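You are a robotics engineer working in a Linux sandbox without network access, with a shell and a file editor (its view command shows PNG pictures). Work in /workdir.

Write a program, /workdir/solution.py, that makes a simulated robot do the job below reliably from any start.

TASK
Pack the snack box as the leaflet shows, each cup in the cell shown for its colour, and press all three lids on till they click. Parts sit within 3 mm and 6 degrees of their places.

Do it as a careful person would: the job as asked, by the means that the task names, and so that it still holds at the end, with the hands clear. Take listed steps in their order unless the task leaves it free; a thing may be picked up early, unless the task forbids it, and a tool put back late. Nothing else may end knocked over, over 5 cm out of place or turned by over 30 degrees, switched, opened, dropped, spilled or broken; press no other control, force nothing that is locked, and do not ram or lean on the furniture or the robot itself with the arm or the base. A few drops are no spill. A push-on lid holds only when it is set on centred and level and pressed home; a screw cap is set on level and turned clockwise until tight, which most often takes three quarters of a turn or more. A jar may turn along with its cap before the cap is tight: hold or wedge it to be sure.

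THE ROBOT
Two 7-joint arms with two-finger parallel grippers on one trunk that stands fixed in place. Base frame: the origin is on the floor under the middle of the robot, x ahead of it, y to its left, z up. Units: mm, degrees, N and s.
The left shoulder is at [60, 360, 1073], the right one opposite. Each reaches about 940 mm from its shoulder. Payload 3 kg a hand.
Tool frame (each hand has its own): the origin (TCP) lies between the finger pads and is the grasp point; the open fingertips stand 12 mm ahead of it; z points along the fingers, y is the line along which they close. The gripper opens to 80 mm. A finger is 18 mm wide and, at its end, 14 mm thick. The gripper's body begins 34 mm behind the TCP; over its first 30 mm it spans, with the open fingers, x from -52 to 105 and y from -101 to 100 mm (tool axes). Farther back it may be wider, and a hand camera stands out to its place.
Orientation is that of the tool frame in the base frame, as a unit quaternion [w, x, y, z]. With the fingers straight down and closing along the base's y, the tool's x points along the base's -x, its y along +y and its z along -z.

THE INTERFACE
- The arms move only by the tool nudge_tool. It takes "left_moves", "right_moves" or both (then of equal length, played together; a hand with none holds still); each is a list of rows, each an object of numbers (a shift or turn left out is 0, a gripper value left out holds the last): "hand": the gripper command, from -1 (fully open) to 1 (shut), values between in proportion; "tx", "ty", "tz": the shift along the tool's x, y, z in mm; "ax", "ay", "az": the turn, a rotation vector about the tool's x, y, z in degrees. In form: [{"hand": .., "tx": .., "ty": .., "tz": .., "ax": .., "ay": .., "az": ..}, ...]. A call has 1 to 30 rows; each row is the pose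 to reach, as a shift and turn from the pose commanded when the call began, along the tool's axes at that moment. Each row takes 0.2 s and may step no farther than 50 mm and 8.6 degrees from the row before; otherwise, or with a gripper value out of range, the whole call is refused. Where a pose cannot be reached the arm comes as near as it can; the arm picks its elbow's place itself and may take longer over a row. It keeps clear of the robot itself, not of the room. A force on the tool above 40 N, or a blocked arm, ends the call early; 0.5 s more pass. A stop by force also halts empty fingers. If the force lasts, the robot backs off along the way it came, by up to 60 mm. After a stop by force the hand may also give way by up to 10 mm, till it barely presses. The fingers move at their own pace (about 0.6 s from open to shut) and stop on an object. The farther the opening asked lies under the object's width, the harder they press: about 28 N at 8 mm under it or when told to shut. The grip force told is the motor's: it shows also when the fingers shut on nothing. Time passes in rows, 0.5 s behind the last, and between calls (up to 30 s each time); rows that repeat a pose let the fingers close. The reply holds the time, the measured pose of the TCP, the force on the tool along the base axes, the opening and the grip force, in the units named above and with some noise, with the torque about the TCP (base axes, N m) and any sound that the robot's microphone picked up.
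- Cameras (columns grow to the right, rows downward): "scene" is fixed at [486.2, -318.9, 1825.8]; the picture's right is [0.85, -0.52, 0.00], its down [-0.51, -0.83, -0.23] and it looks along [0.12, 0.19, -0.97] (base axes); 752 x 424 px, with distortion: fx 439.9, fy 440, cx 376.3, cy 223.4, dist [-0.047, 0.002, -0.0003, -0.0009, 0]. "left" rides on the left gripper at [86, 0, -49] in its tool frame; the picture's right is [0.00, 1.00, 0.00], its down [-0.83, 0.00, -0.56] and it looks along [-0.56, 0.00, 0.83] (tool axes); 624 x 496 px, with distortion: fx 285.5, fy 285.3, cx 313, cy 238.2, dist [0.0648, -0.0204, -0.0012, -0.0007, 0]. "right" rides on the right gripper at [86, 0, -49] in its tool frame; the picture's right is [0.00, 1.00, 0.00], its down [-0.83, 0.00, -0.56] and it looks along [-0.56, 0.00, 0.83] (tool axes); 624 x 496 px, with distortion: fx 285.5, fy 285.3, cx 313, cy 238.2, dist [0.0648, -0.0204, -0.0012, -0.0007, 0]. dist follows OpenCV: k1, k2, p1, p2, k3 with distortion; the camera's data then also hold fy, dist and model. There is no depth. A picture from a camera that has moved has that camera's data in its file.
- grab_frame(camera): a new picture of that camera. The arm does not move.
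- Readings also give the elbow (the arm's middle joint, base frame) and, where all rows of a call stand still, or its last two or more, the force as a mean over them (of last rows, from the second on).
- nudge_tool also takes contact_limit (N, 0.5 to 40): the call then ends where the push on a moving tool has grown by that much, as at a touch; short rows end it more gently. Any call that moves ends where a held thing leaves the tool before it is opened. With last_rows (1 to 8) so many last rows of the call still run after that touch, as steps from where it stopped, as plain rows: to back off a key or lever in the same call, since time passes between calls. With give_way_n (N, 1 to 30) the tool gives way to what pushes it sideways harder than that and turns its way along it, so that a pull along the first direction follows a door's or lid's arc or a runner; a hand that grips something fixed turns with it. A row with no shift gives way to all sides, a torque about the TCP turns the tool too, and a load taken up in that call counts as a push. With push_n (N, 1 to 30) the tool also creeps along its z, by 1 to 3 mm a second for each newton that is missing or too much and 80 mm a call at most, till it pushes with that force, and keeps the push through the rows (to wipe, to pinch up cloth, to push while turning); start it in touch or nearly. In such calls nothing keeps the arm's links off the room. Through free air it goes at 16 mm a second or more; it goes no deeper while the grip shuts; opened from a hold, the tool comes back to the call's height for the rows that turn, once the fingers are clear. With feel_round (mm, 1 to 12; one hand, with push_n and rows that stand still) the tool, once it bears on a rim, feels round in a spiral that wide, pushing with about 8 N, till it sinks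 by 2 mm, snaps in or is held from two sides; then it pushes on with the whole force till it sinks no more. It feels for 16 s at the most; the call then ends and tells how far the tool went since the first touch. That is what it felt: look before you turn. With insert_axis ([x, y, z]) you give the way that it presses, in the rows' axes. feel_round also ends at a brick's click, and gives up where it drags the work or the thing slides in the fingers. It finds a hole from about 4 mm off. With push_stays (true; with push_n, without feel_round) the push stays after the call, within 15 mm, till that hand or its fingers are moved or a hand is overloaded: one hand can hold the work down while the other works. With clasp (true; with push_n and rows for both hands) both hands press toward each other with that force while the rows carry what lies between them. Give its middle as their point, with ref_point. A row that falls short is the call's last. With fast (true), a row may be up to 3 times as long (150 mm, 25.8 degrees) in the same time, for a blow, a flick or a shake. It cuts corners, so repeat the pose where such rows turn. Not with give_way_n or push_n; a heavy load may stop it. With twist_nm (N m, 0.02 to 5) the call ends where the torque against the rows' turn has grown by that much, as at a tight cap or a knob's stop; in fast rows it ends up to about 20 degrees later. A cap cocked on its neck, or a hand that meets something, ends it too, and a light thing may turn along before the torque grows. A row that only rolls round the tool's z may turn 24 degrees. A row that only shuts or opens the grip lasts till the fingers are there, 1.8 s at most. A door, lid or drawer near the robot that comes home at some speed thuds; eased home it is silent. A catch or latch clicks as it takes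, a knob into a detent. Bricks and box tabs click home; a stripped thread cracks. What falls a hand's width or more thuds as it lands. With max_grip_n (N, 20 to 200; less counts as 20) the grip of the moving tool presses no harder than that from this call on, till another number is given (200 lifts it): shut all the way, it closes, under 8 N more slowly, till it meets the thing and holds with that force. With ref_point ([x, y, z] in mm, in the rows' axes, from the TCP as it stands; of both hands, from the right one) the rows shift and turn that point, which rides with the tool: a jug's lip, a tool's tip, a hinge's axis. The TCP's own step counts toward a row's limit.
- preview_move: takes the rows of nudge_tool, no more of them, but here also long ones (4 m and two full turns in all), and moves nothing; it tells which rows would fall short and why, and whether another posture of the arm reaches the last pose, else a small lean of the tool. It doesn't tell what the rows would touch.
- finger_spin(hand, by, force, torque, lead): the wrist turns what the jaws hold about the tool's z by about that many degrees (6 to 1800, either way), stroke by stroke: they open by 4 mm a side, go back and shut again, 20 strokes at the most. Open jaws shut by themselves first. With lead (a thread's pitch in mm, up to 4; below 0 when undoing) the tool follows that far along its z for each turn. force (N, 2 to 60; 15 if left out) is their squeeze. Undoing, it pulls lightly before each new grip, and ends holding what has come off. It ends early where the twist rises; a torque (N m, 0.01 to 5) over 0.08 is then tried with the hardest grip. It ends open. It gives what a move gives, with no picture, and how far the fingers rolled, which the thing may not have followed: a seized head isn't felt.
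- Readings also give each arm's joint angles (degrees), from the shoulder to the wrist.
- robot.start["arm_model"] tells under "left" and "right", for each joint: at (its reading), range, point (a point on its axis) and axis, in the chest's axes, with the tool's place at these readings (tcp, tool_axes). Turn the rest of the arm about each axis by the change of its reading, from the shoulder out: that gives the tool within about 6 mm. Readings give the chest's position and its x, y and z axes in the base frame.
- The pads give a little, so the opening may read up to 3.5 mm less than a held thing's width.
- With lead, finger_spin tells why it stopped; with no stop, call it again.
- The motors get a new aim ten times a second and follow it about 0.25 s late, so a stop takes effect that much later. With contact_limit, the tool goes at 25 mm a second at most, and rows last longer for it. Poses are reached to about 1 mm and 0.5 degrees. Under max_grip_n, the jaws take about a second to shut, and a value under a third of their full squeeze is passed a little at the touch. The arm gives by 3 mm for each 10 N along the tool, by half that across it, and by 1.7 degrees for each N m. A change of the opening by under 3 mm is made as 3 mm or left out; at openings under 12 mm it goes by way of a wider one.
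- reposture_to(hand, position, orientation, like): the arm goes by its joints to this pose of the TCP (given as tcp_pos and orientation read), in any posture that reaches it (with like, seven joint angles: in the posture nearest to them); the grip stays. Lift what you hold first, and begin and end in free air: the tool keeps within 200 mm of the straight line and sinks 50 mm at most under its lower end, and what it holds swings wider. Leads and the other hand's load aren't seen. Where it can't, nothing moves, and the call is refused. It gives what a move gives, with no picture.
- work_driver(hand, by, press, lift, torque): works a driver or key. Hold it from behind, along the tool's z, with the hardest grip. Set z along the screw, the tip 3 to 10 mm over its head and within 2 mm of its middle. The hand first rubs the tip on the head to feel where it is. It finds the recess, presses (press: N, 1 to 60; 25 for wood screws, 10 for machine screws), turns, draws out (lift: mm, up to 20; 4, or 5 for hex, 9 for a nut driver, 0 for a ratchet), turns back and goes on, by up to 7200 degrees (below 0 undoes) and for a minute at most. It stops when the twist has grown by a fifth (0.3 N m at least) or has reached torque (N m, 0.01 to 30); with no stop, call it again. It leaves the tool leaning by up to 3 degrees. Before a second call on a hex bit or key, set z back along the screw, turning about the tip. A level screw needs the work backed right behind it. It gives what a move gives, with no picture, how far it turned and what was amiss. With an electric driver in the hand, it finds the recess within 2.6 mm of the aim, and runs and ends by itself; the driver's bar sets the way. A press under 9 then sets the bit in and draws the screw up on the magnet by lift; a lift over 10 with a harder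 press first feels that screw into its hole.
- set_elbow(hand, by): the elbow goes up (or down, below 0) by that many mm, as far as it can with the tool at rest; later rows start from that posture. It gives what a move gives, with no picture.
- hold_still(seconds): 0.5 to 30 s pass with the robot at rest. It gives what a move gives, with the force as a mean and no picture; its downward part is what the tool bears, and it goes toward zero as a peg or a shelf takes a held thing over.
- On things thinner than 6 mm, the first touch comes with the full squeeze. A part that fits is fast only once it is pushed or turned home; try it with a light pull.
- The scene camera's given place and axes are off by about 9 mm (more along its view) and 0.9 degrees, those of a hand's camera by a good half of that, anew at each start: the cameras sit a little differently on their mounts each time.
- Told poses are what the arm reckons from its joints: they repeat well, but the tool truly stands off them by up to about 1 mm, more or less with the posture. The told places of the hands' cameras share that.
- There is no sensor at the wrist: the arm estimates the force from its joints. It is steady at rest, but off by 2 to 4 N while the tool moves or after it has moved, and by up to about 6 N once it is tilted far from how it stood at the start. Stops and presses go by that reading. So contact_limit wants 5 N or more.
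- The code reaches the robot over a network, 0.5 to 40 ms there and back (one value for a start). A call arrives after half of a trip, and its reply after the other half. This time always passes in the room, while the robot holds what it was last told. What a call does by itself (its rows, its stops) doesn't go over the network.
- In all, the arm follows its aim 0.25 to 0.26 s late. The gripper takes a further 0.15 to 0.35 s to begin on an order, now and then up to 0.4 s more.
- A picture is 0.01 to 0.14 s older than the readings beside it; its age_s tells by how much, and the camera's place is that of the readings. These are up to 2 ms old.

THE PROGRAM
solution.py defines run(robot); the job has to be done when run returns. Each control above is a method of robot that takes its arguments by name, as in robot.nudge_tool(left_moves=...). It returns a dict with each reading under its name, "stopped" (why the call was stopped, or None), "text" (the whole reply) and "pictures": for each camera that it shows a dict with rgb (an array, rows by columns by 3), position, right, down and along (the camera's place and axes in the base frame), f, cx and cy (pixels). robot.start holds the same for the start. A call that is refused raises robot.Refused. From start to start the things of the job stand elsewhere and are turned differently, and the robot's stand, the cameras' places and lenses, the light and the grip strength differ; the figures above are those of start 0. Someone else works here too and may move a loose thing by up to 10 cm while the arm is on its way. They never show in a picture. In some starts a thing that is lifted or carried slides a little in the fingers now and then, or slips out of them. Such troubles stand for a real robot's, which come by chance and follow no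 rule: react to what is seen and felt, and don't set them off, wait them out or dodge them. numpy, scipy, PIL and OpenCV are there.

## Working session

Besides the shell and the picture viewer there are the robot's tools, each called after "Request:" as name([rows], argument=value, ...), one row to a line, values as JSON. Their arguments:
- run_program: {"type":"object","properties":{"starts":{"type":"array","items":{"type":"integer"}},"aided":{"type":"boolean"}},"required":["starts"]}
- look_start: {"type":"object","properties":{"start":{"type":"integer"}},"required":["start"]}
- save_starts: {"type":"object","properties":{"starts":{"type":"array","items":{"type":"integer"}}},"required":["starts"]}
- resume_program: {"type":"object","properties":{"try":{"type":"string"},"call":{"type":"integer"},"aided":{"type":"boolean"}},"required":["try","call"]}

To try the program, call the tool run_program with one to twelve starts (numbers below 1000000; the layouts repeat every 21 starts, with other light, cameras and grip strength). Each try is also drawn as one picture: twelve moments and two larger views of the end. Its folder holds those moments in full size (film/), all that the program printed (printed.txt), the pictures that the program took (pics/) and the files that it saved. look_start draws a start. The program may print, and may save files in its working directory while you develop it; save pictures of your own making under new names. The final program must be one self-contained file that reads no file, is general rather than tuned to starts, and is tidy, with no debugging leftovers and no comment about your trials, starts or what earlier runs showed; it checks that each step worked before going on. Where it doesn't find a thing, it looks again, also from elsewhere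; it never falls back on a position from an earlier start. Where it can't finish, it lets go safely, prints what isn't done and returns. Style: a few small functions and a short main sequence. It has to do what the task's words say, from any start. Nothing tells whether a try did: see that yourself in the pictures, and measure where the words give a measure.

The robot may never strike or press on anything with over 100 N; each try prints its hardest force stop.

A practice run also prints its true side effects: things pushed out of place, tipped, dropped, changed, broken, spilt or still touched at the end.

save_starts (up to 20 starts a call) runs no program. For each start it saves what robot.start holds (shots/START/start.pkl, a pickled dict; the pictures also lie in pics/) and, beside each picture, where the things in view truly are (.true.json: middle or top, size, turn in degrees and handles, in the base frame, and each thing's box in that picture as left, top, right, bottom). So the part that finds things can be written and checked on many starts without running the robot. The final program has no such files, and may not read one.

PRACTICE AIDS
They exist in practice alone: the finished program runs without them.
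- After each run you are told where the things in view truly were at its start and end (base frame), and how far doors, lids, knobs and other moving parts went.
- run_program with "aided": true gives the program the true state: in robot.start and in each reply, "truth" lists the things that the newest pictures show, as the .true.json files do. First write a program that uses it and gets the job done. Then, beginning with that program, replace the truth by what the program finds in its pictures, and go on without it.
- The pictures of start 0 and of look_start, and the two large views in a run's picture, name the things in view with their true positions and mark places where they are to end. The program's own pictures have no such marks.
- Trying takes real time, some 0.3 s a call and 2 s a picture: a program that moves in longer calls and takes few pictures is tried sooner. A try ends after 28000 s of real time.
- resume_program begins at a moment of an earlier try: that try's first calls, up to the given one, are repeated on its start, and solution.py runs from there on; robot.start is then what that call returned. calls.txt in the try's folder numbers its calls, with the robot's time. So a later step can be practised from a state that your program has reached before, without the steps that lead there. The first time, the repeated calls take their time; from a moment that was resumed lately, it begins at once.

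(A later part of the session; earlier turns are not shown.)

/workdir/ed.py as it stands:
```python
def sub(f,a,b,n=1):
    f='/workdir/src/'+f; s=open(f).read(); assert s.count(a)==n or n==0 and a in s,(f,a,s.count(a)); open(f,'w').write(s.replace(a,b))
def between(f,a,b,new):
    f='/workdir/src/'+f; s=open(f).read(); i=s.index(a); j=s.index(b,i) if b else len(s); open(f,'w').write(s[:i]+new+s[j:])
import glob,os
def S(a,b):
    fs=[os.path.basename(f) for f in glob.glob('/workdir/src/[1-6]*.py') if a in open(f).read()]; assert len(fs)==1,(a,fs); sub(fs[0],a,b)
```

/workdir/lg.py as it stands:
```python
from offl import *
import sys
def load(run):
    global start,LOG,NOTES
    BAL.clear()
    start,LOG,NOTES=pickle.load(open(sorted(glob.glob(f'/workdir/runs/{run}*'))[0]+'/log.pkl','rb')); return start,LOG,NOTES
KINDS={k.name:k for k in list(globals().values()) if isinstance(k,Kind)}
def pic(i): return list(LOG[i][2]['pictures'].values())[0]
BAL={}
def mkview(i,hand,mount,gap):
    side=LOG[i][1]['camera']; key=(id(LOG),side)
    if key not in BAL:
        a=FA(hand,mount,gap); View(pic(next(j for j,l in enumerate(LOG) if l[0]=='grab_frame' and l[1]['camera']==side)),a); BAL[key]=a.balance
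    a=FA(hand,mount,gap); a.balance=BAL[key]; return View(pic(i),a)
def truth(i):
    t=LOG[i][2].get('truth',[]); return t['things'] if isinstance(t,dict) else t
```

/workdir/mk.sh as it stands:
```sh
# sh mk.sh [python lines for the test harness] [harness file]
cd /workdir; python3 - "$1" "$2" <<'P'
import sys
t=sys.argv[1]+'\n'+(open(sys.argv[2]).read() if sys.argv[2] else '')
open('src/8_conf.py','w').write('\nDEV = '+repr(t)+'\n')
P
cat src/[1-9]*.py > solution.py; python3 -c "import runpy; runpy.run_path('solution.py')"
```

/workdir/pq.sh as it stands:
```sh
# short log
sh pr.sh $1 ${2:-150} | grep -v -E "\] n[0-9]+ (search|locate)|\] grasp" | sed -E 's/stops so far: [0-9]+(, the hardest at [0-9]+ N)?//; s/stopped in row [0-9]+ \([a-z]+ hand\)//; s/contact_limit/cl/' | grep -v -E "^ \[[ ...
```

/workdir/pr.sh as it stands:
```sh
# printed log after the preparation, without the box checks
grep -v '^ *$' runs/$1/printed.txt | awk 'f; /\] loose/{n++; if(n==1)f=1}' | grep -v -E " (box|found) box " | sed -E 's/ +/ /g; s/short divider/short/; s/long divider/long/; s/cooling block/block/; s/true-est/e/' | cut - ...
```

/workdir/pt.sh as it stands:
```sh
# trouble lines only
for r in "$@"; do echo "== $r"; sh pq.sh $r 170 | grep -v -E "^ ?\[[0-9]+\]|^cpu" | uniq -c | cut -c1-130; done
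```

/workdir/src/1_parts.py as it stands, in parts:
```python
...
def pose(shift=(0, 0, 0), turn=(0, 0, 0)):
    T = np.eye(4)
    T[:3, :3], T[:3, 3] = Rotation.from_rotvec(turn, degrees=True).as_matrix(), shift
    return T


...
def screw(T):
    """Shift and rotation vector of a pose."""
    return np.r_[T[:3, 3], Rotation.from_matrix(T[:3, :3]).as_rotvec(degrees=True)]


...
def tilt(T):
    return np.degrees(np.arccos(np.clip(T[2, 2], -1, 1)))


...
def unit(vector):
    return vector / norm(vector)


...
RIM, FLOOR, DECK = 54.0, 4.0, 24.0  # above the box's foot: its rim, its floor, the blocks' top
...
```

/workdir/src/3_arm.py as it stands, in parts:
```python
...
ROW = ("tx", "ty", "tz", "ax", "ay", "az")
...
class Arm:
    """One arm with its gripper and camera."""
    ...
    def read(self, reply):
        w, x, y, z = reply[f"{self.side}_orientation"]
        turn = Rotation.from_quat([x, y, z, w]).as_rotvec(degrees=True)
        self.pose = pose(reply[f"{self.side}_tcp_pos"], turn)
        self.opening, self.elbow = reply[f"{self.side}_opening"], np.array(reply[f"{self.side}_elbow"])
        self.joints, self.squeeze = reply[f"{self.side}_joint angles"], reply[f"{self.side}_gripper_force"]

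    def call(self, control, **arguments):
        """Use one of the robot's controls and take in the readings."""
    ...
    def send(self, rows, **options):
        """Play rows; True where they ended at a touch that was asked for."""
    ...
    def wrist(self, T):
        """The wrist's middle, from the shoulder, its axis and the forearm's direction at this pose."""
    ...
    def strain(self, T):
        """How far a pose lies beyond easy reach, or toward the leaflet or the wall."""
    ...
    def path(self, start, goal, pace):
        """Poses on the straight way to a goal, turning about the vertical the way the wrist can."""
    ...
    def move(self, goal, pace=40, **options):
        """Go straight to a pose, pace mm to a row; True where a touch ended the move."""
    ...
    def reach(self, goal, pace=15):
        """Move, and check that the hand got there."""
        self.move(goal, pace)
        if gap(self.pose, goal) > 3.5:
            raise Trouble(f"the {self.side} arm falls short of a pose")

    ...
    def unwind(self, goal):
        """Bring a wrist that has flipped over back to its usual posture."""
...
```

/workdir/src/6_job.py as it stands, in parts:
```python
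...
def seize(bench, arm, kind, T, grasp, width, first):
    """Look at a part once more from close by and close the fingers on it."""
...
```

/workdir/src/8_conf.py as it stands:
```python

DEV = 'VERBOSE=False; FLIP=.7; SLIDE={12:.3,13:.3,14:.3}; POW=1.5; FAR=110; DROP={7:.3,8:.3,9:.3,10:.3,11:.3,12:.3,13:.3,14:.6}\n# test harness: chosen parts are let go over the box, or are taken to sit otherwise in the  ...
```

```bash
cd /workdir && sh pr.sh 038_start15 250 | grep -B9 -A4 "^ \[.*blocked"; echo; sh pr.sh 038_start18 200 | grep -v search | awk '/TEST drop pepper/{c++} c>=1' | head -44
```

```text
[517] plan 1.0
[519] n116 pick hummus pot (680.9,-318.6,748.9) y50.0 t0.0 sup [0.95, 0.99] | e [ 0.1 -0.4 -0.9] y88.0 t0
[529] short by False [-0.4 0.2 -0.6 0.2 0.1 0.1]
[535] n119 after hummus pot (629.5,73.5,764.5) y-152.6 t0.0 sup [1.0] off [-0.3 -0.8 0.5 0. -0. 0. ] | e [ 0.5 0.5 -0.5] y111.0 t0
[537] n120 locate dip lid (796.0,-223.4,749.5) y0.0 t0.0 sup [0.89] off [ 0.4 -0.3 1.7 0. 0. 0. ] | e [-0. -0.6 -1.5] y-124.0 t0
TEST flip
[537] plan 10.0
[540] n121 pick dip lid (795.7,-223.6,760.7) y-180.0 t180.0 sup [0.9, 1.0] | e [ 0.3 -0.4 -0.7] y-124.0 t0
[547] n122 lifted dip lid (794.9,-219.4,870.8) y179.2 t173.0 sup [0.27] off [-0.8 -4.3 -0.3 -6.9 -1.9 1.1] | e [ 1.3 -3.8 0.2] y-124.0 t2
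 [548] right t939.0 {} [568.0, 31.5, 928.1] F [2.1, 1.8, 0.2] open 57.2 28.1 the right forearm leant on something, up to 22 N / stopped in row 2 (right hand): the arm was blocked
dip lid: stopped in row 2 (right hand): the arm was blocked; the commanded pose is now the measured one
 [549] right t943.7 {} [786.4, -212.9, 842.6] F [0.7, 0.9, -0.4] open 57.2 28.0 the right forearm leant on something, up to 8 N
 [552] right t948.8 {'contact_limit': 7} [795.9, -224.1, 764.7] F [0.2, -0.8, -2.1] open 57.2 27.9 stopped in row 12 (right hand) TOUCH
[566] n125 search dip lid (795.9,-224.1,740.0) y-0.0 t0.0 sup [0.72, 0.64, 0.63] | e [0.1 0.1 8. ] y-124.0 t0

TEST drop pepper cup [ -2.3 -20.7 -0. ]
pepper cup: TEST
[324] n70 stray pepper cup (515.8,48.3,787.5) y144.6 t87.3 sup [0.97, 0.99, 1.0] | e [-0.1 -0.3 -0.5] y-1.0 t86
[326] n71 locate pepper cup (515.8,48.7,786.7) y147.9 t86.9 sup [1.0] off [ 0. -0.7 0.3 -0.3 0. 0. ] | e [-0.1 -0.6 0.1] y-1.0 t86
[326] plan 214.0
[330] n72 pick pepper cup (515.9,48.4,786.4) y150.6 t86.7 sup [1.0, 0.87] | e [-0.1 -0.4 0.3] y-1.0 t86
pepper cup: it had to be laid aside first
 [337] left t543.1 {} [514.4, 84.3, 844.7] F [2.2, -0.6, -2.1] open 37.1 0.1 stopped in row 3 (left hand): the held thing left the tool
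pepper cup: it slipped out of the left hand
[351] n76 stray pepper cup (516.3,48.9,786.4) y179.7 t85.8 sup [1.0, 0.95, 0.98] | e [-0.5 -0.9 0. ] y-3.0 t86
[353] n77 locate pepper cup (516.3,49.0,786.1) y179.7 t85.9 sup [0.99] off [ 0.1 -0.2 0.1 0. 0.1 0. ] | e [-0.4 -0.9 0.3] y-3.0 t86
[353] plan 224.0
[357] n78 pick pepper cup (516.4,48.8,786.2) y179.8 t85.9 sup [1.0, 0.82] | e [-0.5 -0.8 0.2] y-3.0 t86
pepper cup: it had to be laid aside first
 [364] left t588.1 {} [517.0, 84.7, 850.6] F [0.0, -0.6, -0.1] open 37.1 0.0 stopped in row 3 (left hand): the held thing left the tool
pepper cup: it slipped out of the left hand
[378] n82 stray pepper cup (514.5,48.4,786.2) y89.9 t85.9 sup [1.0, 0.95, 0.99] | e [ 0.5 -0.3 0.2] y-8.0 t86
[380] n83 locate pepper cup (514.6,48.5,786.0) y90.0 t85.9 sup [0.96] off [ 0. -0.2 0.1 -0.1 0.1 -0. ] | e [ 0.4 -0.3 0.4] y-8.0 t86
[380] plan 226.0
[384] n84 pick pepper cup (514.9,48.3,785.9) y90.1 t85.9 sup [0.96, 0.82] | e [ 0.2 -0.1 0.5] y-8.0 t86
pepper cup: it had to be laid aside first
 [391] left t632.5 {} [517.9, 83.8, 846.1] F [0.0, -1.9, -1.3] open 36.9 0.0 stopped in row 3 (left hand): the held thing left the tool
pepper cup: it slipped out of the left hand
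[406] n88 stray pepper cup (514.3,48.1,786.6) y-148.1 t86.4 sup [0.98, 0.97, 0.98] | e [ 0.3 -0.9 0. ] y-9.0 t86
[408] n89 locate pepper cup (514.2,48.4,785.5) y-149.6 t86.2 sup [0.98] off [ 0. -1.1 0.2 -0.2 0. -0. ] | e [ 0.4 -1.2 1.1] y-9.0 t86
[408] plan 220.0
[412] n90 pick pepper cup (514.3,48.3,786.2) y-149.9 t86.1 sup [0.98, 0.82] | e [ 0.3 -1.2 0.3] y-9.0 t86
pepper cup: it had to be laid aside first
 [419] left t680.3 {} [518.4, 84.0, 847.2] F [0.1, -0.5, -1.9] open 36.7 0.2 stopped in row 3 (left hand): the held thing left the tool
pepper cup: it slipped out of the left hand
[434] n94 stray pepper cup (514.3,48.0,786.6) y125.2 t85.7 sup [1.0, 0.96, 0.98] | e [-0.1 -0.8 -0.2] y-10.0 t86
[436] n95 locate pepper cup (514.4,47.9,786.8) y124.2 t85.9 sup [0.99] off [-0.1 0.2 -0.1 0.2 0.1 0. ] | e [-0.1 -0.7 -0.4] y-10.0 t86
[436] plan 229.0
[440] n96 pick pepper cup (514.2,47.7,786.0) y124.2 t85.9 sup [0.99, 0.86] | e [ 0.1 -0.4 0.5] y-10.0 t86
pepper cup: it had to be laid aside first
 [450] left t734.6 {'contact_limit': 7} [656.1, 119.2, 782.9] F [-1.0, -0.8, 1.4] open 48.8 35.3 stopped in row 13 (left hand) TOUCH
[464] n100 stray pepper cup (651.2,83.9,760.8) y173.5 t85.4 sup [1.0, 1.0, 1.0] | e [-0.7 -0.7 1.5] y-10.0 t86
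[466] n101 locate pepper cup (650.8,83.8,761.2) y173.4 t85.5 sup [1.0] off [ 0.4 0.4 -0.1 0.1 0. -0. ] | e [-0.3 -0.6 1.1] y-10.0 t86
[466] plan 13.0
[470] n102 pick pepper cup (651.2,83.8,761.7) y173.3 t85.8 sup [1.0, 0.71] | e [-0.8 -0.6 0.7] y-10.0 t86
[477] n103 lifted pepper cup (651.2,85.0,872.7) y173.4 t87.2 sup [0.6] off [ 0. 0.5 1.2 1.3 -0.1 0.1] | e [-0.8 -1.9 1.3] y-10.0 t86
[487] n104 pick pepper cup (621.6,4.0,930.3) y-120.2 t32.3 sup [1.0, 1.0] | e [-1.3 1.7 0.1] y108.0 t32
[501] short by False [ 0. -0.4 0.4 -0. -0.3 -0.1]
[507] n107 after pepper cup (517.6,72.4,764.3) y-142.9 t0.0 sup [1.0] off [-1.6 -1.2 0.3 0. -0. -0.1] | e [-0.6 0.6 -0.3] y-46.0 t0
```

```bash
cd /workdir && python3 - <<'E'
import sys; sys.path.insert(0,'/workdir')
from lg import *
start,LOG,NOTES=load('038_start15')
for i in range(543,553):
    n,k,r=LOG[i]
    if n!='grab_frame':
        print(i,n,[ (a,len(b)) for a,b in k.items() if 'moves' in a],r['right_tcp_pos'],r['right_orientation'],'elbow',r['right_elbow'],r['right_joint angles'],'L',r['left_tcp_pos'],r['left_elbow'])
print(LOG[548][2]['text'])
E
grep -l -E "leant|blocked" runs/0[23]*/printed.txt | head -30; grep -h -o -E "the (left|right) [a-z ]+ leant on something, up to [0-9]+ N" runs/0[23]*/printed.txt | sort | uniq -c
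```

```text
543 nudge_tool [('right_moves', 6)] [795.3, -223.3, 764.8] [0.11, 0.756, -0.632, 0.133] elbow [369.1, -287.0, 1150.1] [12.6, 61.8, 2.5, 67.6, -27.4, 55.1, -69.7] L [584.0, 413.6, 970.8] [166.9, 380.0, 1381.0]
544 nudge_tool [('right_moves', 3)] [795.3, -223.3, 764.7] [0.11, 0.756, -0.632, 0.133] elbow [369.1, -286.9, 1148.8] [12.6, 61.8, 2.5, 67.6, -27.4, 55.1, -69.7] L [584.1, 413.6, 970.8] [166.9, 380.0, 1381.0]
545 nudge_tool [('right_moves', 6)] [795.7, -223.8, 874.8] [0.11, 0.756, -0.632, 0.133] elbow [347.9, -292.9, 1211.0] [12.1, 50.5, 3.8, 71.4, -26.0, 62.2, -72.6] L [584.1, 413.6, 970.8] [166.9, 380.0, 1381.0]
547 nudge_tool [('right_moves', 21)] [570.8, 27.2, 926.9] [0.383, -0.522, 0.594, 0.477] elbow [331.0, -443.8, 1235.1] [-32.6, 53.1, 65.3, 118.4, 65.2, 29.7, -128.6] L [584.0, 413.7, 970.8] [166.9, 380.0, 1381.0]
548 nudge_tool [('right_moves', 2)] [568.0, 31.5, 928.1] [0.388, -0.516, 0.591, 0.484] elbow [333.1, -446.0, 1230.2] [-32.8, 54.3, 66.0, 118.5, 66.0, 29.8, -129.8] L [584.2, 413.8, 970.7] [166.9, 380.0, 1381.0]
549 nudge_tool [('right_moves', 21)] [786.4, -212.9, 842.6] [0.095, 0.755, -0.641, 0.1] elbow [352.0, -289.9, 1202.1] [12.6, 52.2, 3.0, 72.7, -21.1, 59.3, -73.2] L [584.1, 413.7, 970.7] [166.9, 380.0, 1381.0]
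550 nudge_tool [('right_moves', 2)] [795.9, -224.8, 838.1] [0.112, 0.754, -0.633, 0.136] elbow [353.9, -284.9, 1192.8] [14.1, 53.7, 0.6, 71.2, -24.4, 58.9, -72.1] L [584.0, 413.4, 970.9] [167.0, 378.9, 1380.8]
551 nudge_tool [('right_moves', 3)] [796.1, -224.8, 805.2] [0.112, 0.754, -0.633, 0.135] elbow [361.0, -283.9, 1175.1] [14.1, 57.2, 0.4, 70.0, -24.7, 56.8, -71.2] L [584.1, 413.4, 970.9] [167.0, 378.9, 1380.8]
552 nudge_tool [('right_moves', 14)] [795.9, -224.1, 764.7] [0.112, 0.754, -0.633, 0.135] elbow [368.0, -282.0, 1149.0] [14.2, 61.9, 0.1, 67.6, -25.1, 54.6, -70.2] L [584.1, 413.4, 970.8] [167.0, 378.9, 1380.8]
t: 939.0
left_tcp_pos: [584.2, 413.8, 970.7]
left_orientation: [0.074, 0.703, 0.703, -0.074]
left_contact_force: [-0.5, 0.3, 0.6]
left_ft_torque: [-0.05, -0.05, 0.13]
left_opening: 80.1
left_gripper_force: 0.0
left_joint angles: [-15.1, 4.9, 6.3, 128.1, 14.9, 49.8, -108.7]
left_elbow: [166.9, 380.0, 1381.0]
right_tcp_pos: [568.0, 31.5, 928.1]
right_orientation: [0.388, -0.516, 0.591, 0.484]
right_contact_force: [2.1, 1.8, 0.2]
right_ft_torque: [-0.45, 0.43, 0.5]
right_opening: 57.2
right_gripper_force: 28.1
right_joint angles: [-32.8, 54.3, 66.0, 118.5, 66.0, 29.8, -129.8]
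right_elbow: [333.1, -446.0, 1230.2]
right joints allow a turn about the tool's z of: [250.0, -150.0]
the right forearm leant on something, up to 22 N
chest position: [0.1, 0.3, 1073.0]
chest axes: [[1.0, 0.0, -0.0001], [0.0, 1.0, -0.0003], [0.0001, 0.0003, 1.0]]
stops so far: 1
stopped in row 2 (right hand): the arm was blocked; the commanded pose is now the measured one
runs/021_start26/printed.txt
runs/038_start15/printed.txt
      1 the right forearm leant on something, up to 22 N
      1 the right forearm leant on something, up to 26 N
      1 the right forearm leant on something, up to 35 N
      1 the right forearm leant on something, up to 36 N
      1 the right forearm leant on something, up to 40 N
      1 the right forearm leant on something, up to 45 N
      1 the right forearm leant on something, up to 46 N
      1 the right forearm leant on something, up to 48 N
      1 the right forearm leant on something, up to 53 N
      1 the right forearm leant on something, up to 54 N
      2 the right forearm leant on something, up to 62 N
      1 the right forearm leant on something, up to 63 N
      1 the right forearm leant on something, up to 8 N
```

```bash
cd /workdir && cat > t43.py <<'E'
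from lg import *
import glob
class R: pass
def arms(start):
    r=R(); r.start=start; return {s:Arm(r,s) for s in ('left','right')}
start,LOG,NOTES=load('038_start15'); A=arms(start)
for i in (547,548):
    a=A['right']; a.read(LOG[i][2]); hub,axis,fa=a.wrist(a.pose); print(hub+a.shoulder,axis,fa,a.pose[:3,:3].T,a.strain(a.pose))
low=[]
for d in sorted(glob.glob('runs/03[3-8]*/log.pkl')):
    start,LOG,NOTES=pickle.load(open(d,'rb')); A=arms(start)
    for i,(n,k,r) in enumerate(LOG):
        if n=='nudge_tool':
            s='left' if 'left_moves' in k else 'right'; a=A[s]; a.read(r); hub,axis,fa=a.wrist(a.pose); h=hub+a.shoulder
            z=min(h[2]+t*axis[2] for t in (-63,137))-60*np.sqrt(1-axis[2]**2)
            low.append((round(z),d.split('/')[1],i,s,h.round(),a.pose[:3,3].round(),'leant' in r['text']))
low.sort(key=lambda t:t[0]); seen=set()
for l in low:
    key=(l[1],l[2]//15)
    if key not in seen and len(seen)<22: seen.add(key); print(l)
E
python3 t43.py; ls runs/038_start15/pics | sed -n 1,3p
```

```text
[ 525.21 -157.87 1046.33] [0.8  0.18 0.57] [ 0.52  0.23 -0.82] [[-0.16 -0.25 -0.95]
 [-0.99 -0.    0.17]
 [-0.04  0.97 -0.25]] 0.0
[ 522.99 -155.74 1044.32] [0.81 0.17 0.56] [ 0.52  0.23 -0.82] [[-0.17 -0.23 -0.96]
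 [-0.99 -0.    0.17]
 [-0.04  0.97 -0.23]] 0.0
(794, '038_start7', 443, 'right', array([ 751., -299.,  918.]), array([ 923., -310.,  773.]), False)
(826, '035_start7', 382, 'left', array([717., 164., 946.]), array([816.,  73., 766.]), False)
(831, '035_start7', 524, 'right', array([ 755., -337.,  895.]), array([ 937., -332.,  762.]), False)
(831, '035_start7', 525, 'right', array([ 755., -337.,  895.]), array([ 937., -332.,  762.]), False)
(832, '038_start7', 464, 'right', array([ 757., -331.,  898.]), array([ 936., -325.,  762.]), False)
(832, '038_start7', 465, 'right', array([ 757., -331.,  898.]), array([ 936., -325.,  762.]), False)
(833, '034_start7', 411, 'right', array([ 757., -338.,  897.]), array([ 937., -333.,  762.]), False)
(839, '035_start7', 550, 'right', array([ 753., -421.,  904.]), array([ 928., -434.,  763.]), False)
(841, '038_start7', 565, 'right', array([ 754., -421.,  905.]), array([ 928., -434.,  763.]), False)
(846, '035_start19', 604, 'right', array([ 755., -321.,  937.]), array([ 899., -334.,  764.]), False)
(852, '035_start19', 560, 'right', array([ 754., -269.,  914.]), array([ 920., -245.,  764.]), False)
(853, '038_start18', 747, 'right', array([ 445., -154.,  951.]), array([ 537., -234.,  762.]), False)
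(866, '038_start15', 446, 'right', array([682., -46., 964.]), array([787., -42., 765.]), False)
(867, '035_start1', 416, 'right', array([ 573., -176.,  950.]), array([ 684., -118.,  763.]), False)
(868, '038_start15', 543, 'right', array([ 705., -195.,  969.]), array([ 795., -223.,  765.]), False)
(869, '037_start2', 159, 'right', array([500., -55., 992.]), array([620.,   6., 812.]), False)
(870, '038_start1', 554, 'right', array([ 615., -131.,  967.]), array([ 693., -144.,  757.]), False)
(872, '038_start18', 473, 'left', array([571., 150., 965.]), array([653.,  98., 763.]), False)
(873, '035_start7', 628, 'left', array([503., 317., 978.]), array([550., 105., 919.]), False)
(875, '037_start2', 294, 'right', array([ 483., -132.,  989.]), array([592., -76., 800.]), False)
(875, '038_start12', 656, 'right', array([ 582., -279.,  973.]), array([ 664., -297.,  764.]), False)
(877, '035_start7', 631, 'left', array([505., 263., 983.]), array([554.,  51., 925.]), False)
000_left.json
000_left.png
000_right.json
```

```bash
cd /workdir && grep -h -E "leant" runs/021_start26/printed.txt | cut -c1-220 | head -5; python3 - <<'E'
import sys; sys.path.insert(0,'/workdir')
from lg import *
start,LOG,NOTES=load('021_start26')
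for i,(n,k,r) in enumerate(LOG):
    if 'leant' in r['text']: print(i,n,r['right_tcp_pos'],'elbow',r['right_elbow'],r['right_joint angles'])
from PIL import Image
import glob
fs=sorted(glob.glob('runs/038_start15/film/*')); print(fs)
Image.open(fs[8]).save('tmp/out.png')
E
```

```text
   [149] right t265.1 {} [526.8, 19.3, 976.2] F [1.4, -0.6, 0.5] open 47.1 34.9 the right forearm leant on something, up to 40 N / hardest press of base, trunk or arm so far: 31 N / stopped in row 6 (right hand): the arm
   [180] right t329.2 {} [527.0, 32.0, 976.0] F [1.3, 1.0, 1.5] open 46.6 42.7 the right forearm leant on something, up to 46 N / hardest press of base, trunk or arm so far: 31 N / stopped in row 6 (right hand): the arm 
   [211] right t392.9 {} [526.3, 32.0, 975.2] F [1.8, -0.3, 0.7] open 46.9 36.3 the right forearm leant on something, up to 62 N / hardest press of base, trunk or arm so far: 31 N / stopped in row 6 (right hand): the arm
   [300] right t576.5 {} [525.9, 35.2, 977.9] F [1.7, 0.2, 0.2] open 46.9 35.8 the right forearm leant on something, up to 48 N / hardest press of base, trunk or arm so far: 35 N / stopped in row 6 (right hand): the arm 
   [330] right t639.6 {} [525.4, 33.5, 976.3] F [1.6, -2.1, 1.1] open 46.9 34.8 the right forearm leant on something, up to 53 N / hardest press of base, trunk or arm so far: 35 N / stopped in row 6 (right hand): the arm
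149 nudge_tool [526.8, 19.3, 976.2] elbow [284.0, -442.0, 1296.0] [-39.0, 40.1, 69.4, 134.6, -43.1, -0.2, -83.8]
180 nudge_tool [527.0, 32.0, 976.0] elbow [288.9, -432.1, 1294.9] [-36.1, 40.0, 67.8, 133.2, -43.1, -0.7, -82.4]
211 nudge_tool [526.3, 32.0, 975.2] elbow [288.9, -432.1, 1294.1] [-36.0, 40.2, 67.6, 133.0, -45.0, -0.6, -80.5]
300 nudge_tool [525.9, 35.2, 977.9] elbow [288.9, -433.0, 1294.0] [-36.2, 40.4, 68.6, 132.9, -43.1, 0.6, -82.7]
330 nudge_tool [525.4, 33.5, 976.3] elbow [290.1, -432.9, 1293.0] [-36.3, 40.5, 68.3, 133.2, -43.0, -0.2, -82.9]
360 nudge_tool [526.5, 33.6, 978.3] elbow [287.8, -433.1, 1295.1] [-36.6, 40.4, 69.0, 133.7, -38.3, -0.5, -87.5]
391 nudge_tool [525.5, 32.9, 976.2] elbow [289.0, -432.9, 1293.9] [-36.4, 40.4, 68.6, 133.9, -39.1, -0.9, -86.9]
423 nudge_tool [527.0, 31.3, 974.5] elbow [289.0, -432.1, 1293.9] [-35.9, 40.1, 67.2, 132.8, -46.7, -0.5, -79.0]
453 nudge_tool [524.6, 35.0, 975.8] elbow [290.1, -431.9, 1293.9] [-36.0, 40.5, 68.2, 133.1, -43.1, 0.2, -83.1]
483 nudge_tool [525.4, 34.5, 977.0] elbow [288.9, -432.9, 1294.0] [-36.2, 40.4, 68.5, 133.3, -41.3, -0.3, -84.5]
514 nudge_tool [526.9, 31.0, 975.2] elbow [288.9, -433.0, 1295.0] [-36.1, 40.1, 67.7, 133.3, -43.7, -0.8, -81.6]
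544 nudge_tool [525.5, 20.9, 976.4] elbow [285.0, -444.0, 1294.9] [-39.2, 40.6, 70.1, 135.2, -38.8, -0.4, -88.2]
['runs/038_start15/film/00_0s.png', 'runs/038_start15/film/01_41s.png', 'runs/038_start15/film/02_80s.png', 'runs/038_start15/film/03_160s.png', 'runs/038_start15/film/04_231s.png', 'runs/038_start15/film/05_328s.png', 'runs/038_start15/film/06_459s.png', 'runs/038_start15/film/07_634s.png', 'runs/038_start15/film/08_828s.png', 'runs/038_start15/film/09_1021s.png', 'runs/038_start15/film/10_1194s.png', 'runs/038_start15/film/11_1342s.png']
```

View /workdir/runs/038_start15/film.png

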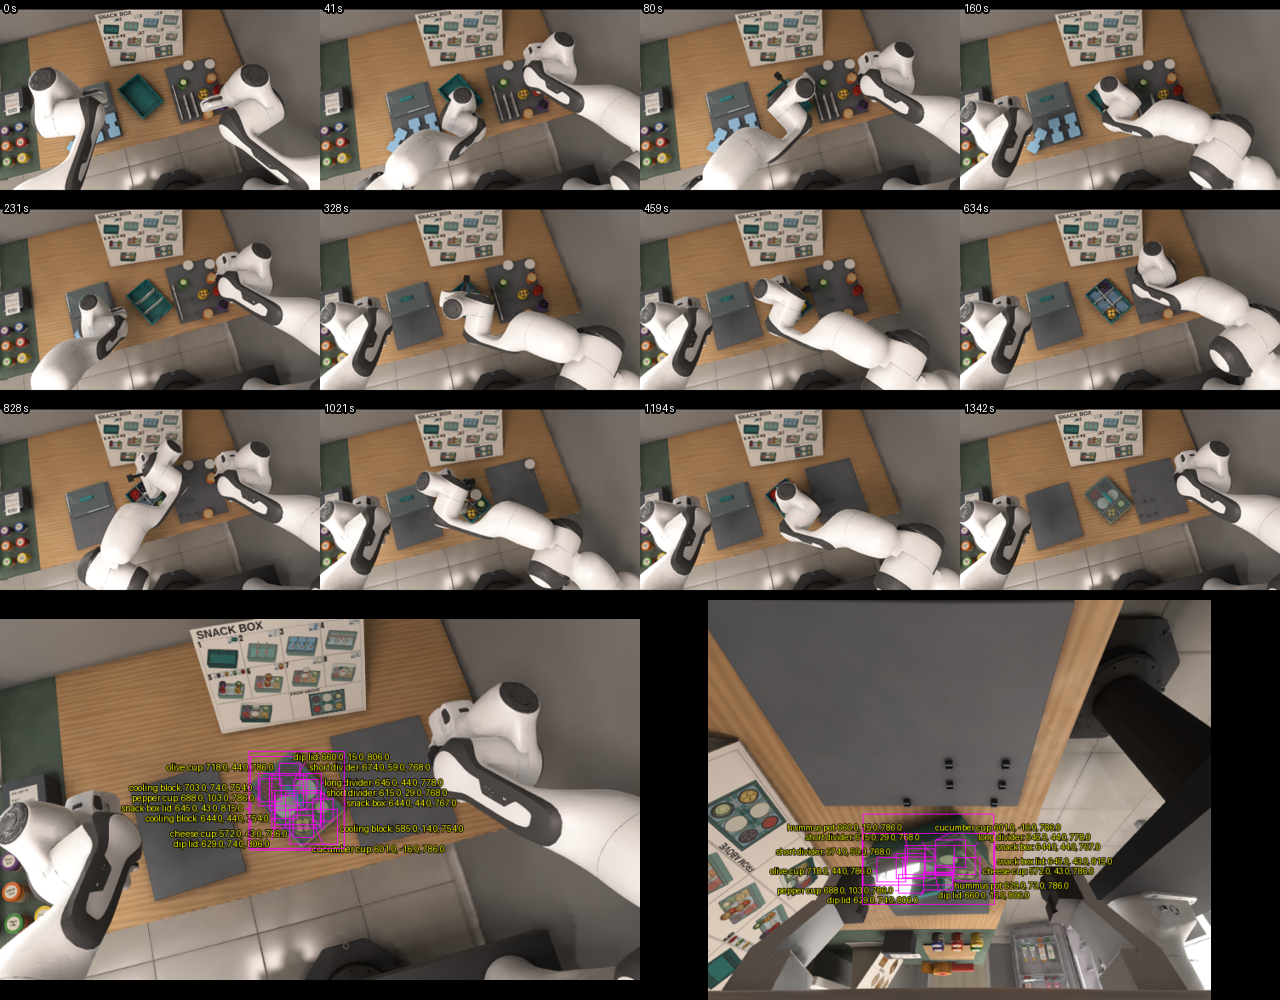

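```bash
cd /workdir && cat > tmp/e.py <<'E'
import sys; sys.path.insert(0,'/workdir')
from ed import *
between('3_arm.py','    def move(self','    def reach(self','''    def move(self, goal, pace=40, **options):
        """Go straight to a pose, pace mm to a row; True where a touch ended the move.
        A hand that leans far swings the elbow out, so it goes in stages."""
        staged = not options and min(tilt(goal), tilt(self.aim)) < 140
        count = 6 if staged else 21
        for _ in range(105 // count):
            rows = [dict(zip(ROW, screw(inv(self.aim) @ T).tolist())) for T in self.path(self.aim, goal, pace)]
            if self.send(rows[:count], **options):
                return True
            if len(rows) <= count:
                break
            if staged:
                self.raise_elbow()
        return False

''')
S('''        if abs(np.cross(unit(self.wrist(goal)[0] * (1, 1, 0)), self.elbow - self.shoulder)[2]) > 45:
            with suppress(Trouble):
                self.call(self.robot.set_elbow, hand=self.side, by=100)
            self.aim = self.pose
        if abs(self.joints[4]) > 125 or self.joints[5] < 0:
            self.unwind(goal)
''','''        self.raise_elbow()
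        if abs(self.joints[4]) > 125 or self.joints[5] < 0:
            self.unwind(goal)

    def raise_elbow(self):
        """Bring an elbow that has swung aside back over the forearm."""
        if abs(np.cross(unit(self.wrist(self.aim)[0] * (1, 1, 0)), self.elbow - self.shoulder)[2]) > 45:
            with suppress(Trouble):
                self.call(self.robot.set_elbow, hand=self.side, by=100)
            self.aim = self.pose
''')
S('TABLE + RIM + 13.5','TABLE + RIM + 12.8')
S('''    seize(bench, arm, kind, T, inv(T) @ hand, width, first)
''','''    seize(bench, arm, kind, T, inv(T) @ hand, width, first)
    bench.tried.append(arm.aim)
''')
E
python3 tmp/e.py; sh mk.sh "VERBOSE=False; FLIP=1; SLIDE={}; POW=2; FAR=45; DROP={6:.8,8:.8,10:.5}; KEEP=[0,1,2,3,4,5,6,8,10,12]" both.txt; sed -i 's/_u(0, 14)/_u(*globals().get("TIP", (0, 14)))/' over.txt; cat over.txt flip.txt > both.txt;  sh mk.sh "VERBOSE=False; FLIP=1; TIP=(10,25); SLIDE={}; POW=1; FAR=45; DROP={6:.8,8:.8,10:.5}; KEEP=[0,1,2,3,4,5,6,8,10,12]" both.txt
```

```text
(no output)
```

Request:
run_program(starts=[15,5,2,18,10], aided=true)

```text
start 15: the program ran to its end; ended at 1069 s after 646 calls; force stops 0; side effects: none; picture: runs/039_start15/film.png
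truly, at the start (base frame, mm): snack box middle [681.0, 78.0, 767.0], turned -153.0 degrees; cooling block middle [535.0, 450.0, 758.0], turned 50.0 degrees; cooling block middle [563.0, 344.0, 758.0], turned -86.0 degrees; cooling block middle [569.0, 256.0, 758.0], turned -86.0 degrees; short divider middle [560.0, -145.0, 772.0], turned 0.0 degrees; short divider middle [560.0, -185.0, 772.0], turned 0.0 degrees; long divider middle [600.0, -105.0, 762.0], turned 0.0 degrees; pepper cup middle [606.0, -330.0, 770.0], turned -90.0 degrees; cucumber cup middle [689.0, -162.0, 770.0], turned 27.0 degrees; cheese cup middle [606.0, -247.0, 770.0], turned -90.0 degrees; olive cup middle [522.0, -330.0, 770.0], turned -90.0 degrees; hummus pot middle [496.0, -239.0, 770.0], turned -81.0 degrees; hummus pot middle [681.0, -319.0, 770.0], turned 88.0 degrees; dip lid middle [796.0, -224.0, 754.0], turned -124.0 degrees; dip lid middle [771.0, -344.0, 754.0], turned -117.0 degrees; snack box lid middle [734.0, 356.0, 778.0], turned -86.0 degrees
truly, at the end (base frame, mm): snack box middle [639.0, 44.0, 767.0], turned -154.0 degrees; cooling block middle [579.0, 14.0, 754.0], turned 27.0 degrees; cooling block middle [639.0, 43.0, 754.0], turned -153.0 degrees; cooling block middle [698.0, 73.0, 754.0], turned -154.0 degrees; short divider middle [609.0, 30.0, 768.0], turned 116.0 degrees; short divider middle [668.0, 59.0, 768.0], turned 116.0 degrees; long divider middle [638.0, 44.0, 778.0], turned 26.0 degrees; pepper cup middle [606.0, -330.0, 770.0], turned -90.0 degrees; cucumber cup middle [593.0, -15.0, 786.0], turned -97.0 degrees; cheese cup middle [606.0, -247.0, 770.0], turned -90.0 degrees; olive cup middle [711.0, 42.0, 786.0], turned -19.0 degrees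; hummus pot middle [496.0, -239.0, 770.0], turned -81.0 degrees; hummus pot middle [654.0, 13.0, 786.0], turned -7.0 degrees; dip lid middle [654.0, 13.0, 806.0], turned 110.0 degrees; dip lid middle [771.0, -344.0, 754.0], turned -117.0 degrees; snack box lid middle [734.0, 356.0, 778.0], turned -86.0 degrees

start 5: the program ran to its end; ended at 1470 s after 955 calls; force stops 0; side effects: none; picture: runs/039_start5/film.png
truly, at the start (base frame, mm): snack box middle [722.0, 107.0, 767.0], turned 178.0 degrees; cooling block middle [673.0, 461.0, 758.0], turned -97.0 degrees; cooling block middle [663.0, 374.0, 758.0], turned -97.0 degrees; cooling block middle [652.0, 287.0, 758.0], turned -97.0 degrees; short divider middle [653.0, -162.0, 772.0], turned 0.0 degrees; short divider middle [654.0, -202.0, 772.0], turned 0.0 degrees; long divider middle [693.0, -122.0, 762.0], turned 0.0 degrees; pepper cup middle [700.0, -347.0, 770.0], turned -90.0 degrees; cucumber cup middle [585.0, -252.0, 770.0], turned -140.0 degrees; cheese cup middle [780.0, -269.0, 770.0], turned 31.0 degrees; olive cup middle [616.0, -347.0, 770.0], turned -90.0 degrees; hummus pot middle [778.0, -174.0, 770.0], turned -68.0 degrees; hummus pot middle [784.0, -346.0, 770.0], turned -90.0 degrees; dip lid middle [876.0, -37.0, 746.0], turned 110.0 degrees; dip lid middle [872.0, -346.0, 754.0], turned -90.0 degrees; snack box lid middle [833.0, 353.0, 778.0], turned -97.0 degrees
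truly, at the end (base frame, mm): snack box middle [657.0, 12.0, 767.0], turned 179.0 degrees; cooling block middle [723.0, 12.0, 754.0], turned 179.0 degrees; cooling block middle [657.0, 14.0, 754.0], turned 179.0 degrees; cooling block middle [590.0, 14.0, 754.0], turned 179.0 degrees; short divider middle [690.0, 11.0, 768.0], turned 89.0 degrees; short divider middle [624.0, 13.0, 768.0], turned 89.0 degrees; long divider middle [657.0, 12.0, 778.0], turned -1.0 degrees; pepper cup middle [700.0, -347.0, 770.0], turned -90.0 degrees; cucumber cup middle [723.0, 45.0, 786.0], turned -165.0 degrees; cheese cup middle [780.0, -269.0, 770.0], turned 31.0 degrees; olive cup middle [592.0, 46.0, 786.0], turned -95.0 degrees; hummus pot middle [772.0, -177.0, 770.0], turned -65.0 degrees; hummus pot middle [665.0, 42.0, 786.0], turned -69.0 degrees; dip lid middle [876.0, -37.0, 746.0], turned 110.0 degrees; dip lid middle [872.0, -346.0, 754.0], turned -90.0 degrees; snack box lid middle [833.0, 353.0, 778.0], turned -97.0 degrees

start 2: the program ran to its end; ended at 963 s after 581 calls; force stops 0; side effects: none; picture: runs/039_start2/film.png
truly, at the start (base frame, mm): snack box middle [662.0, 85.0, 767.0], turned -101.0 degrees; cooling block middle [562.0, 459.0, 758.0], turned -59.0 degrees; cooling block middle [568.0, 353.0, 758.0], turned -90.0 degrees; cooling block middle [569.0, 265.0, 758.0], turned -90.0 degrees; short divider middle [560.0, -145.0, 772.0], turned 0.0 degrees; short divider middle [560.0, -185.0, 772.0], turned 0.0 degrees; long divider middle [600.0, -105.0, 762.0], turned 0.0 degrees; pepper cup middle [606.0, -330.0, 770.0], turned -90.0 degrees; cucumber cup middle [705.0, -149.0, 770.0], turned -2.0 degrees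; cheese cup middle [606.0, -247.0, 770.0], turned -90.0 degrees; olive cup middle [467.0, -257.0, 766.0], turned -121.0 degrees; hummus pot middle [674.0, -223.0, 770.0], turned 91.0 degrees; hummus pot middle [690.0, -330.0, 770.0], turned -90.0 degrees; dip lid middle [889.0, -263.0, 746.0], turned 10.0 degrees; dip lid middle [826.0, -350.0, 751.0], turned 99.0 degrees; snack box lid middle [750.0, 355.0, 778.0], turned 84.0 degrees
truly, at the end (base frame, mm): snack box middle [629.0, 59.0, 767.0], turned -101.0 degrees; cooling block middle [615.0, -7.0, 754.0], turned -101.0 degrees; cooling block middle [629.0, 59.0, 754.0], turned -101.0 degrees; cooling block middle [640.0, 124.0, 754.0], turned -102.0 degrees; short divider middle [622.0, 27.0, 768.0], turned -11.0 degrees; short divider middle [635.0, 91.0, 768.0], turned -11.0 degrees; long divider middle [628.0, 59.0, 778.0], turned 79.0 degrees; pepper cup middle [606.0, -330.0, 770.0], turned -90.0 degrees; cucumber cup middle [649.0, -13.0, 786.0], turned -179.0 degrees; cheese cup middle [606.0, -247.0, 770.0], turned -90.0 degrees; olive cup middle [674.0, 118.0, 786.0], turned -21.0 degrees; hummus pot middle [674.0, -223.0, 770.0], turned 91.0 degrees; hummus pot middle [661.0, 52.0, 786.0], turned -105.0 degrees; dip lid middle [889.0, -263.0, 746.0], turned 10.0 degrees; dip lid middle [661.0, 52.0, 805.0], turned 98.0 degrees; snack box lid middle [750.0, 355.0, 778.0], turned 84.0 degrees

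start 18: the program ran to its end; ended at 783 s after 483 calls; force stops 0; side effects: none; picture: runs/039_start18/film.png
truly, at the start (base frame, mm): snack box middle [480.0, 4.0, 767.0], turned -143.0 degrees; cooling block middle [413.0, 393.0, 758.0], turned -26.0 degrees; cooling block middle [418.0, 280.0, 758.0], turned -82.0 degrees; cooling block middle [430.0, 193.0, 758.0], turned -82.0 degrees; short divider middle [415.0, -201.0, 772.0], turned 2.0 degrees; short divider middle [416.0, -241.0, 772.0], turned 2.0 degrees; long divider middle [454.0, -160.0, 762.0], turned 2.0 degrees; pepper cup middle [466.0, -385.0, 770.0], turned -88.0 degrees; cucumber cup middle [380.0, -304.0, 770.0], turned -88.0 degrees; cheese cup middle [569.0, -207.0, 770.0], turned -65.0 degrees; olive cup middle [356.0, -396.0, 770.0], turned -97.0 degrees; hummus pot middle [469.0, -310.0, 770.0], turned -152.0 degrees; hummus pot middle [550.0, -382.0, 770.0], turned -88.0 degrees; dip lid middle [662.0, -270.0, 754.0], turned -109.0 degrees; dip lid middle [662.0, -405.0, 752.0], turned -174.0 degrees; snack box lid middle [588.0, 304.0, 778.0], turned -82.0 degrees
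truly, at the end (base frame, mm): snack box middle [484.0, 4.0, 767.0], turned -143.0 degrees; cooling block middle [431.0, -36.0, 754.0], turned -143.0 degrees; cooling block middle [484.0, 4.0, 754.0], turned -143.0 degrees; cooling block middle [536.0, 45.0, 754.0], turned -143.0 degrees; short divider middle [457.0, -16.0, 768.0], turned 127.0 degrees; short divider middle [510.0, 24.0, 768.0], turned 127.0 degrees; long divider middle [483.0, 4.0, 778.0], turned 37.0 degrees; pepper cup middle [466.0, -385.0, 770.0], turned -88.0 degrees; cucumber cup middle [450.0, -63.0, 786.0], turned 62.0 degrees; cheese cup middle [569.0, -207.0, 770.0], turned -65.0 degrees; olive cup middle [557.0, 17.0, 786.0], turned -106.0 degrees; hummus pot middle [469.0, -310.0, 770.0], turned -152.0 degrees; hummus pot middle [504.0, -23.0, 786.0], turned -57.0 degrees; dip lid middle [605.0, -195.0, 777.0], turned 112.0 degrees; dip lid middle [505.0, -23.0, 806.0], turned -32.0 degrees; snack box lid middle [588.0, 304.0, 778.0], turned -82.0 degrees

start 10: the program ran to its end; ended at 771 s after 465 calls; force stops 0; side effects: none; picture: runs/039_start10/film.png
truly, at the start (base frame, mm): snack box middle [674.0, 59.0, 767.0], turned -96.0 degrees; cooling block middle [569.0, 422.0, 758.0], turned -89.0 degrees; cooling block middle [570.0, 334.0, 758.0], turned -89.0 degrees; cooling block middle [571.0, 246.0, 758.0], turned -89.0 degrees; short divider middle [557.0, -165.0, 772.0], turned 2.0 degrees; short divider middle [558.0, -205.0, 772.0], turned 2.0 degrees; long divider middle [595.0, -124.0, 762.0], turned 2.0 degrees; pepper cup middle [592.0, -351.0, 770.0], turned 11.0 degrees; cucumber cup middle [522.0, -268.0, 770.0], turned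 -88.0 degrees; cheese cup middle [606.0, -265.0, 770.0], turned -88.0 degrees; olive cup middle [480.0, -351.0, 768.0], turned 57.0 degrees; hummus pot middle [702.0, -273.0, 770.0], turned -179.0 degrees; hummus pot middle [693.0, -345.0, 770.0], turned -88.0 degrees; dip lid middle [778.0, -259.0, 754.0], turned -88.0 degrees; dip lid middle [781.0, -342.0, 754.0], turned -88.0 degrees; snack box lid middle [742.0, 336.0, 778.0], turned -89.0 degrees
truly, at the end (base frame, mm): snack box middle [654.0, 32.0, 767.0], turned -96.0 degrees; cooling block middle [646.0, -35.0, 754.0], turned -96.0 degrees; cooling block middle [654.0, 31.0, 754.0], turned -96.0 degrees; cooling block middle [661.0, 97.0, 754.0], turned -96.0 degrees; short divider middle [650.0, -1.0, 768.0], turned -6.0 degrees; short divider middle [657.0, 65.0, 768.0], turned -6.0 degrees; long divider middle [654.0, 32.0, 778.0], turned 84.0 degrees; pepper cup middle [592.0, -351.0, 770.0], turned 11.0 degrees; cucumber cup middle [681.0, -37.0, 786.0], turned -175.0 degrees; cheese cup middle [606.0, -265.0, 770.0], turned -88.0 degrees; olive cup middle [694.0, 94.0, 786.0], turned -64.0 degrees; hummus pot middle [686.0, 30.0, 786.0], turned 170.0 degrees; hummus pot middle [693.0, -345.0, 770.0], turned -88.0 degrees; dip lid middle [686.0, 29.0, 806.0], turned -99.0 degrees; dip lid middle [781.0, -342.0, 754.0], turned -88.0 degrees; snack box lid middle [742.0, 336.0, 778.0], turned -89.0 degrees
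```

```bash
cd /workdir && ls && sh pt.sh 039_start15 039_start5 039_start2 039_start18 039_start10; grep leant runs/039*/printed.txt
```

```text
ba.py
base.py
both.txt
boxdim.py
chk.py
cl.py
colstat.py
dev.py
dims.py
drop.txt
ed.py
el.py
ev.py
ex1.py
ex2.py
fin.py
fk.py
flip.txt
full.py
hang.txt
hov.py
hov2.py
inh.py
lg.py
meas.py
mk.sh
mont.py
mv.py
ob.py
off.txt
offl.py
over.txt
pics
pq.sh
pr.sh
pt.sh
pu.sh
rel.py
rp.py
runs
sheet.py
shots
show.py
slides.py
solution.py
solution_026.py
solution_028.py
solution_032.py
src
src_bak_018
src_bak_024
src_bak_028
src_bak_032
src_bak_035
start0
t1.py
t10.py
t11.py
t12.py
t13.py
t14.py
t15.py
t16.py
t16b.py
t17.py
t18.py
t19.py
t2.py
t20.py
t21.py
t22.py
t23.py
t24.py
t25.py
t26.py
t27.py
t3.py
t30.py
t31.py
t32.py
t33.py
t34.py
t35.py
t36.py
t37.py
t38.py
t4.py
t40.py
t41.py
t42.py
t43.py
t5.py
t6.py
t7.py
t8.py
t9.py
tmp
tol.py
vis0.py
== 039_start15
      1 TEST drop olive cup [-3.3 -6.5 -0. ]
      1 olive cup: TEST
      1 TEST drop cucumber cup [ 6.7 -10.1 -0. ]
      1 cucumber cup: TEST
      1 cucumber cup: it had to be laid aside first
      1 cucumber cup: it slipped out of the right hand
      1 cucumber cup: it had to be laid aside first
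      1 TEST drop hummus pot [ 2.9 -33.6 -0. ]
      1 hummus pot: TEST
      1 hummus pot: it had to be laid aside first
      1 TEST flip
      1 dip lid: TEST flipped
      1 The box is packed and all three lids have clicked.
== 039_start5
      1 block: the fingers did not get round it
      1 TEST drop cucumber cup [ -6.9 -14.6 -0. ]
      1 cucumber cup: TEST
      1 TEST drop hummus pot [ 9.1 -27.8 -0. ]
      1 hummus pot: TEST
     14 hummus pot: it does not go into its place
      1 TEST gave up: hummus pot the hummus pot could not be packed
      1 Stopped: the hummus pot could not be packed. Not done: hummus pot, dip lid
== 039_start2
      1 TEST drop olive cup [-12. -20.9 -0. ]
      1 olive cup: TEST
      1 olive cup: it had to be laid aside first
      1 TEST drop cucumber cup [ 7. -16.8 -0. ]
      1 cucumber cup: TEST
      1 cucumber cup: the fingers did not get round it
      1 cucumber cup: it had to be laid aside first
      1 TEST flip
      1 dip lid: it slipped out of the right hand
      1 The box is packed and all three lids have clicked.
== 039_start18
      1 TEST drop olive cup [ -8.1 -16.5 -0. ]
      1 olive cup: TEST
      1 TEST drop cucumber cup [ -3. -10.2 -0. ]
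      1 cucumber cup: TEST
      1 cucumber cup: it had to be laid aside first
      1 TEST flip
      1 dip lid: TEST flipped
      1 The box is packed and all three lids have clicked.
== 039_start10
      1 TEST drop olive cup [ -9.8 -19.5 -0. ]
      1 olive cup: TEST
      1 olive cup: it had to be laid aside first
      1 TEST drop cucumber cup [-11.2 -16.2 -0. ]
      1 cucumber cup: TEST
      1 TEST flip
      1 dip lid: it is no longer where it was
      1 The box is packed and all three lids have clicked.
```

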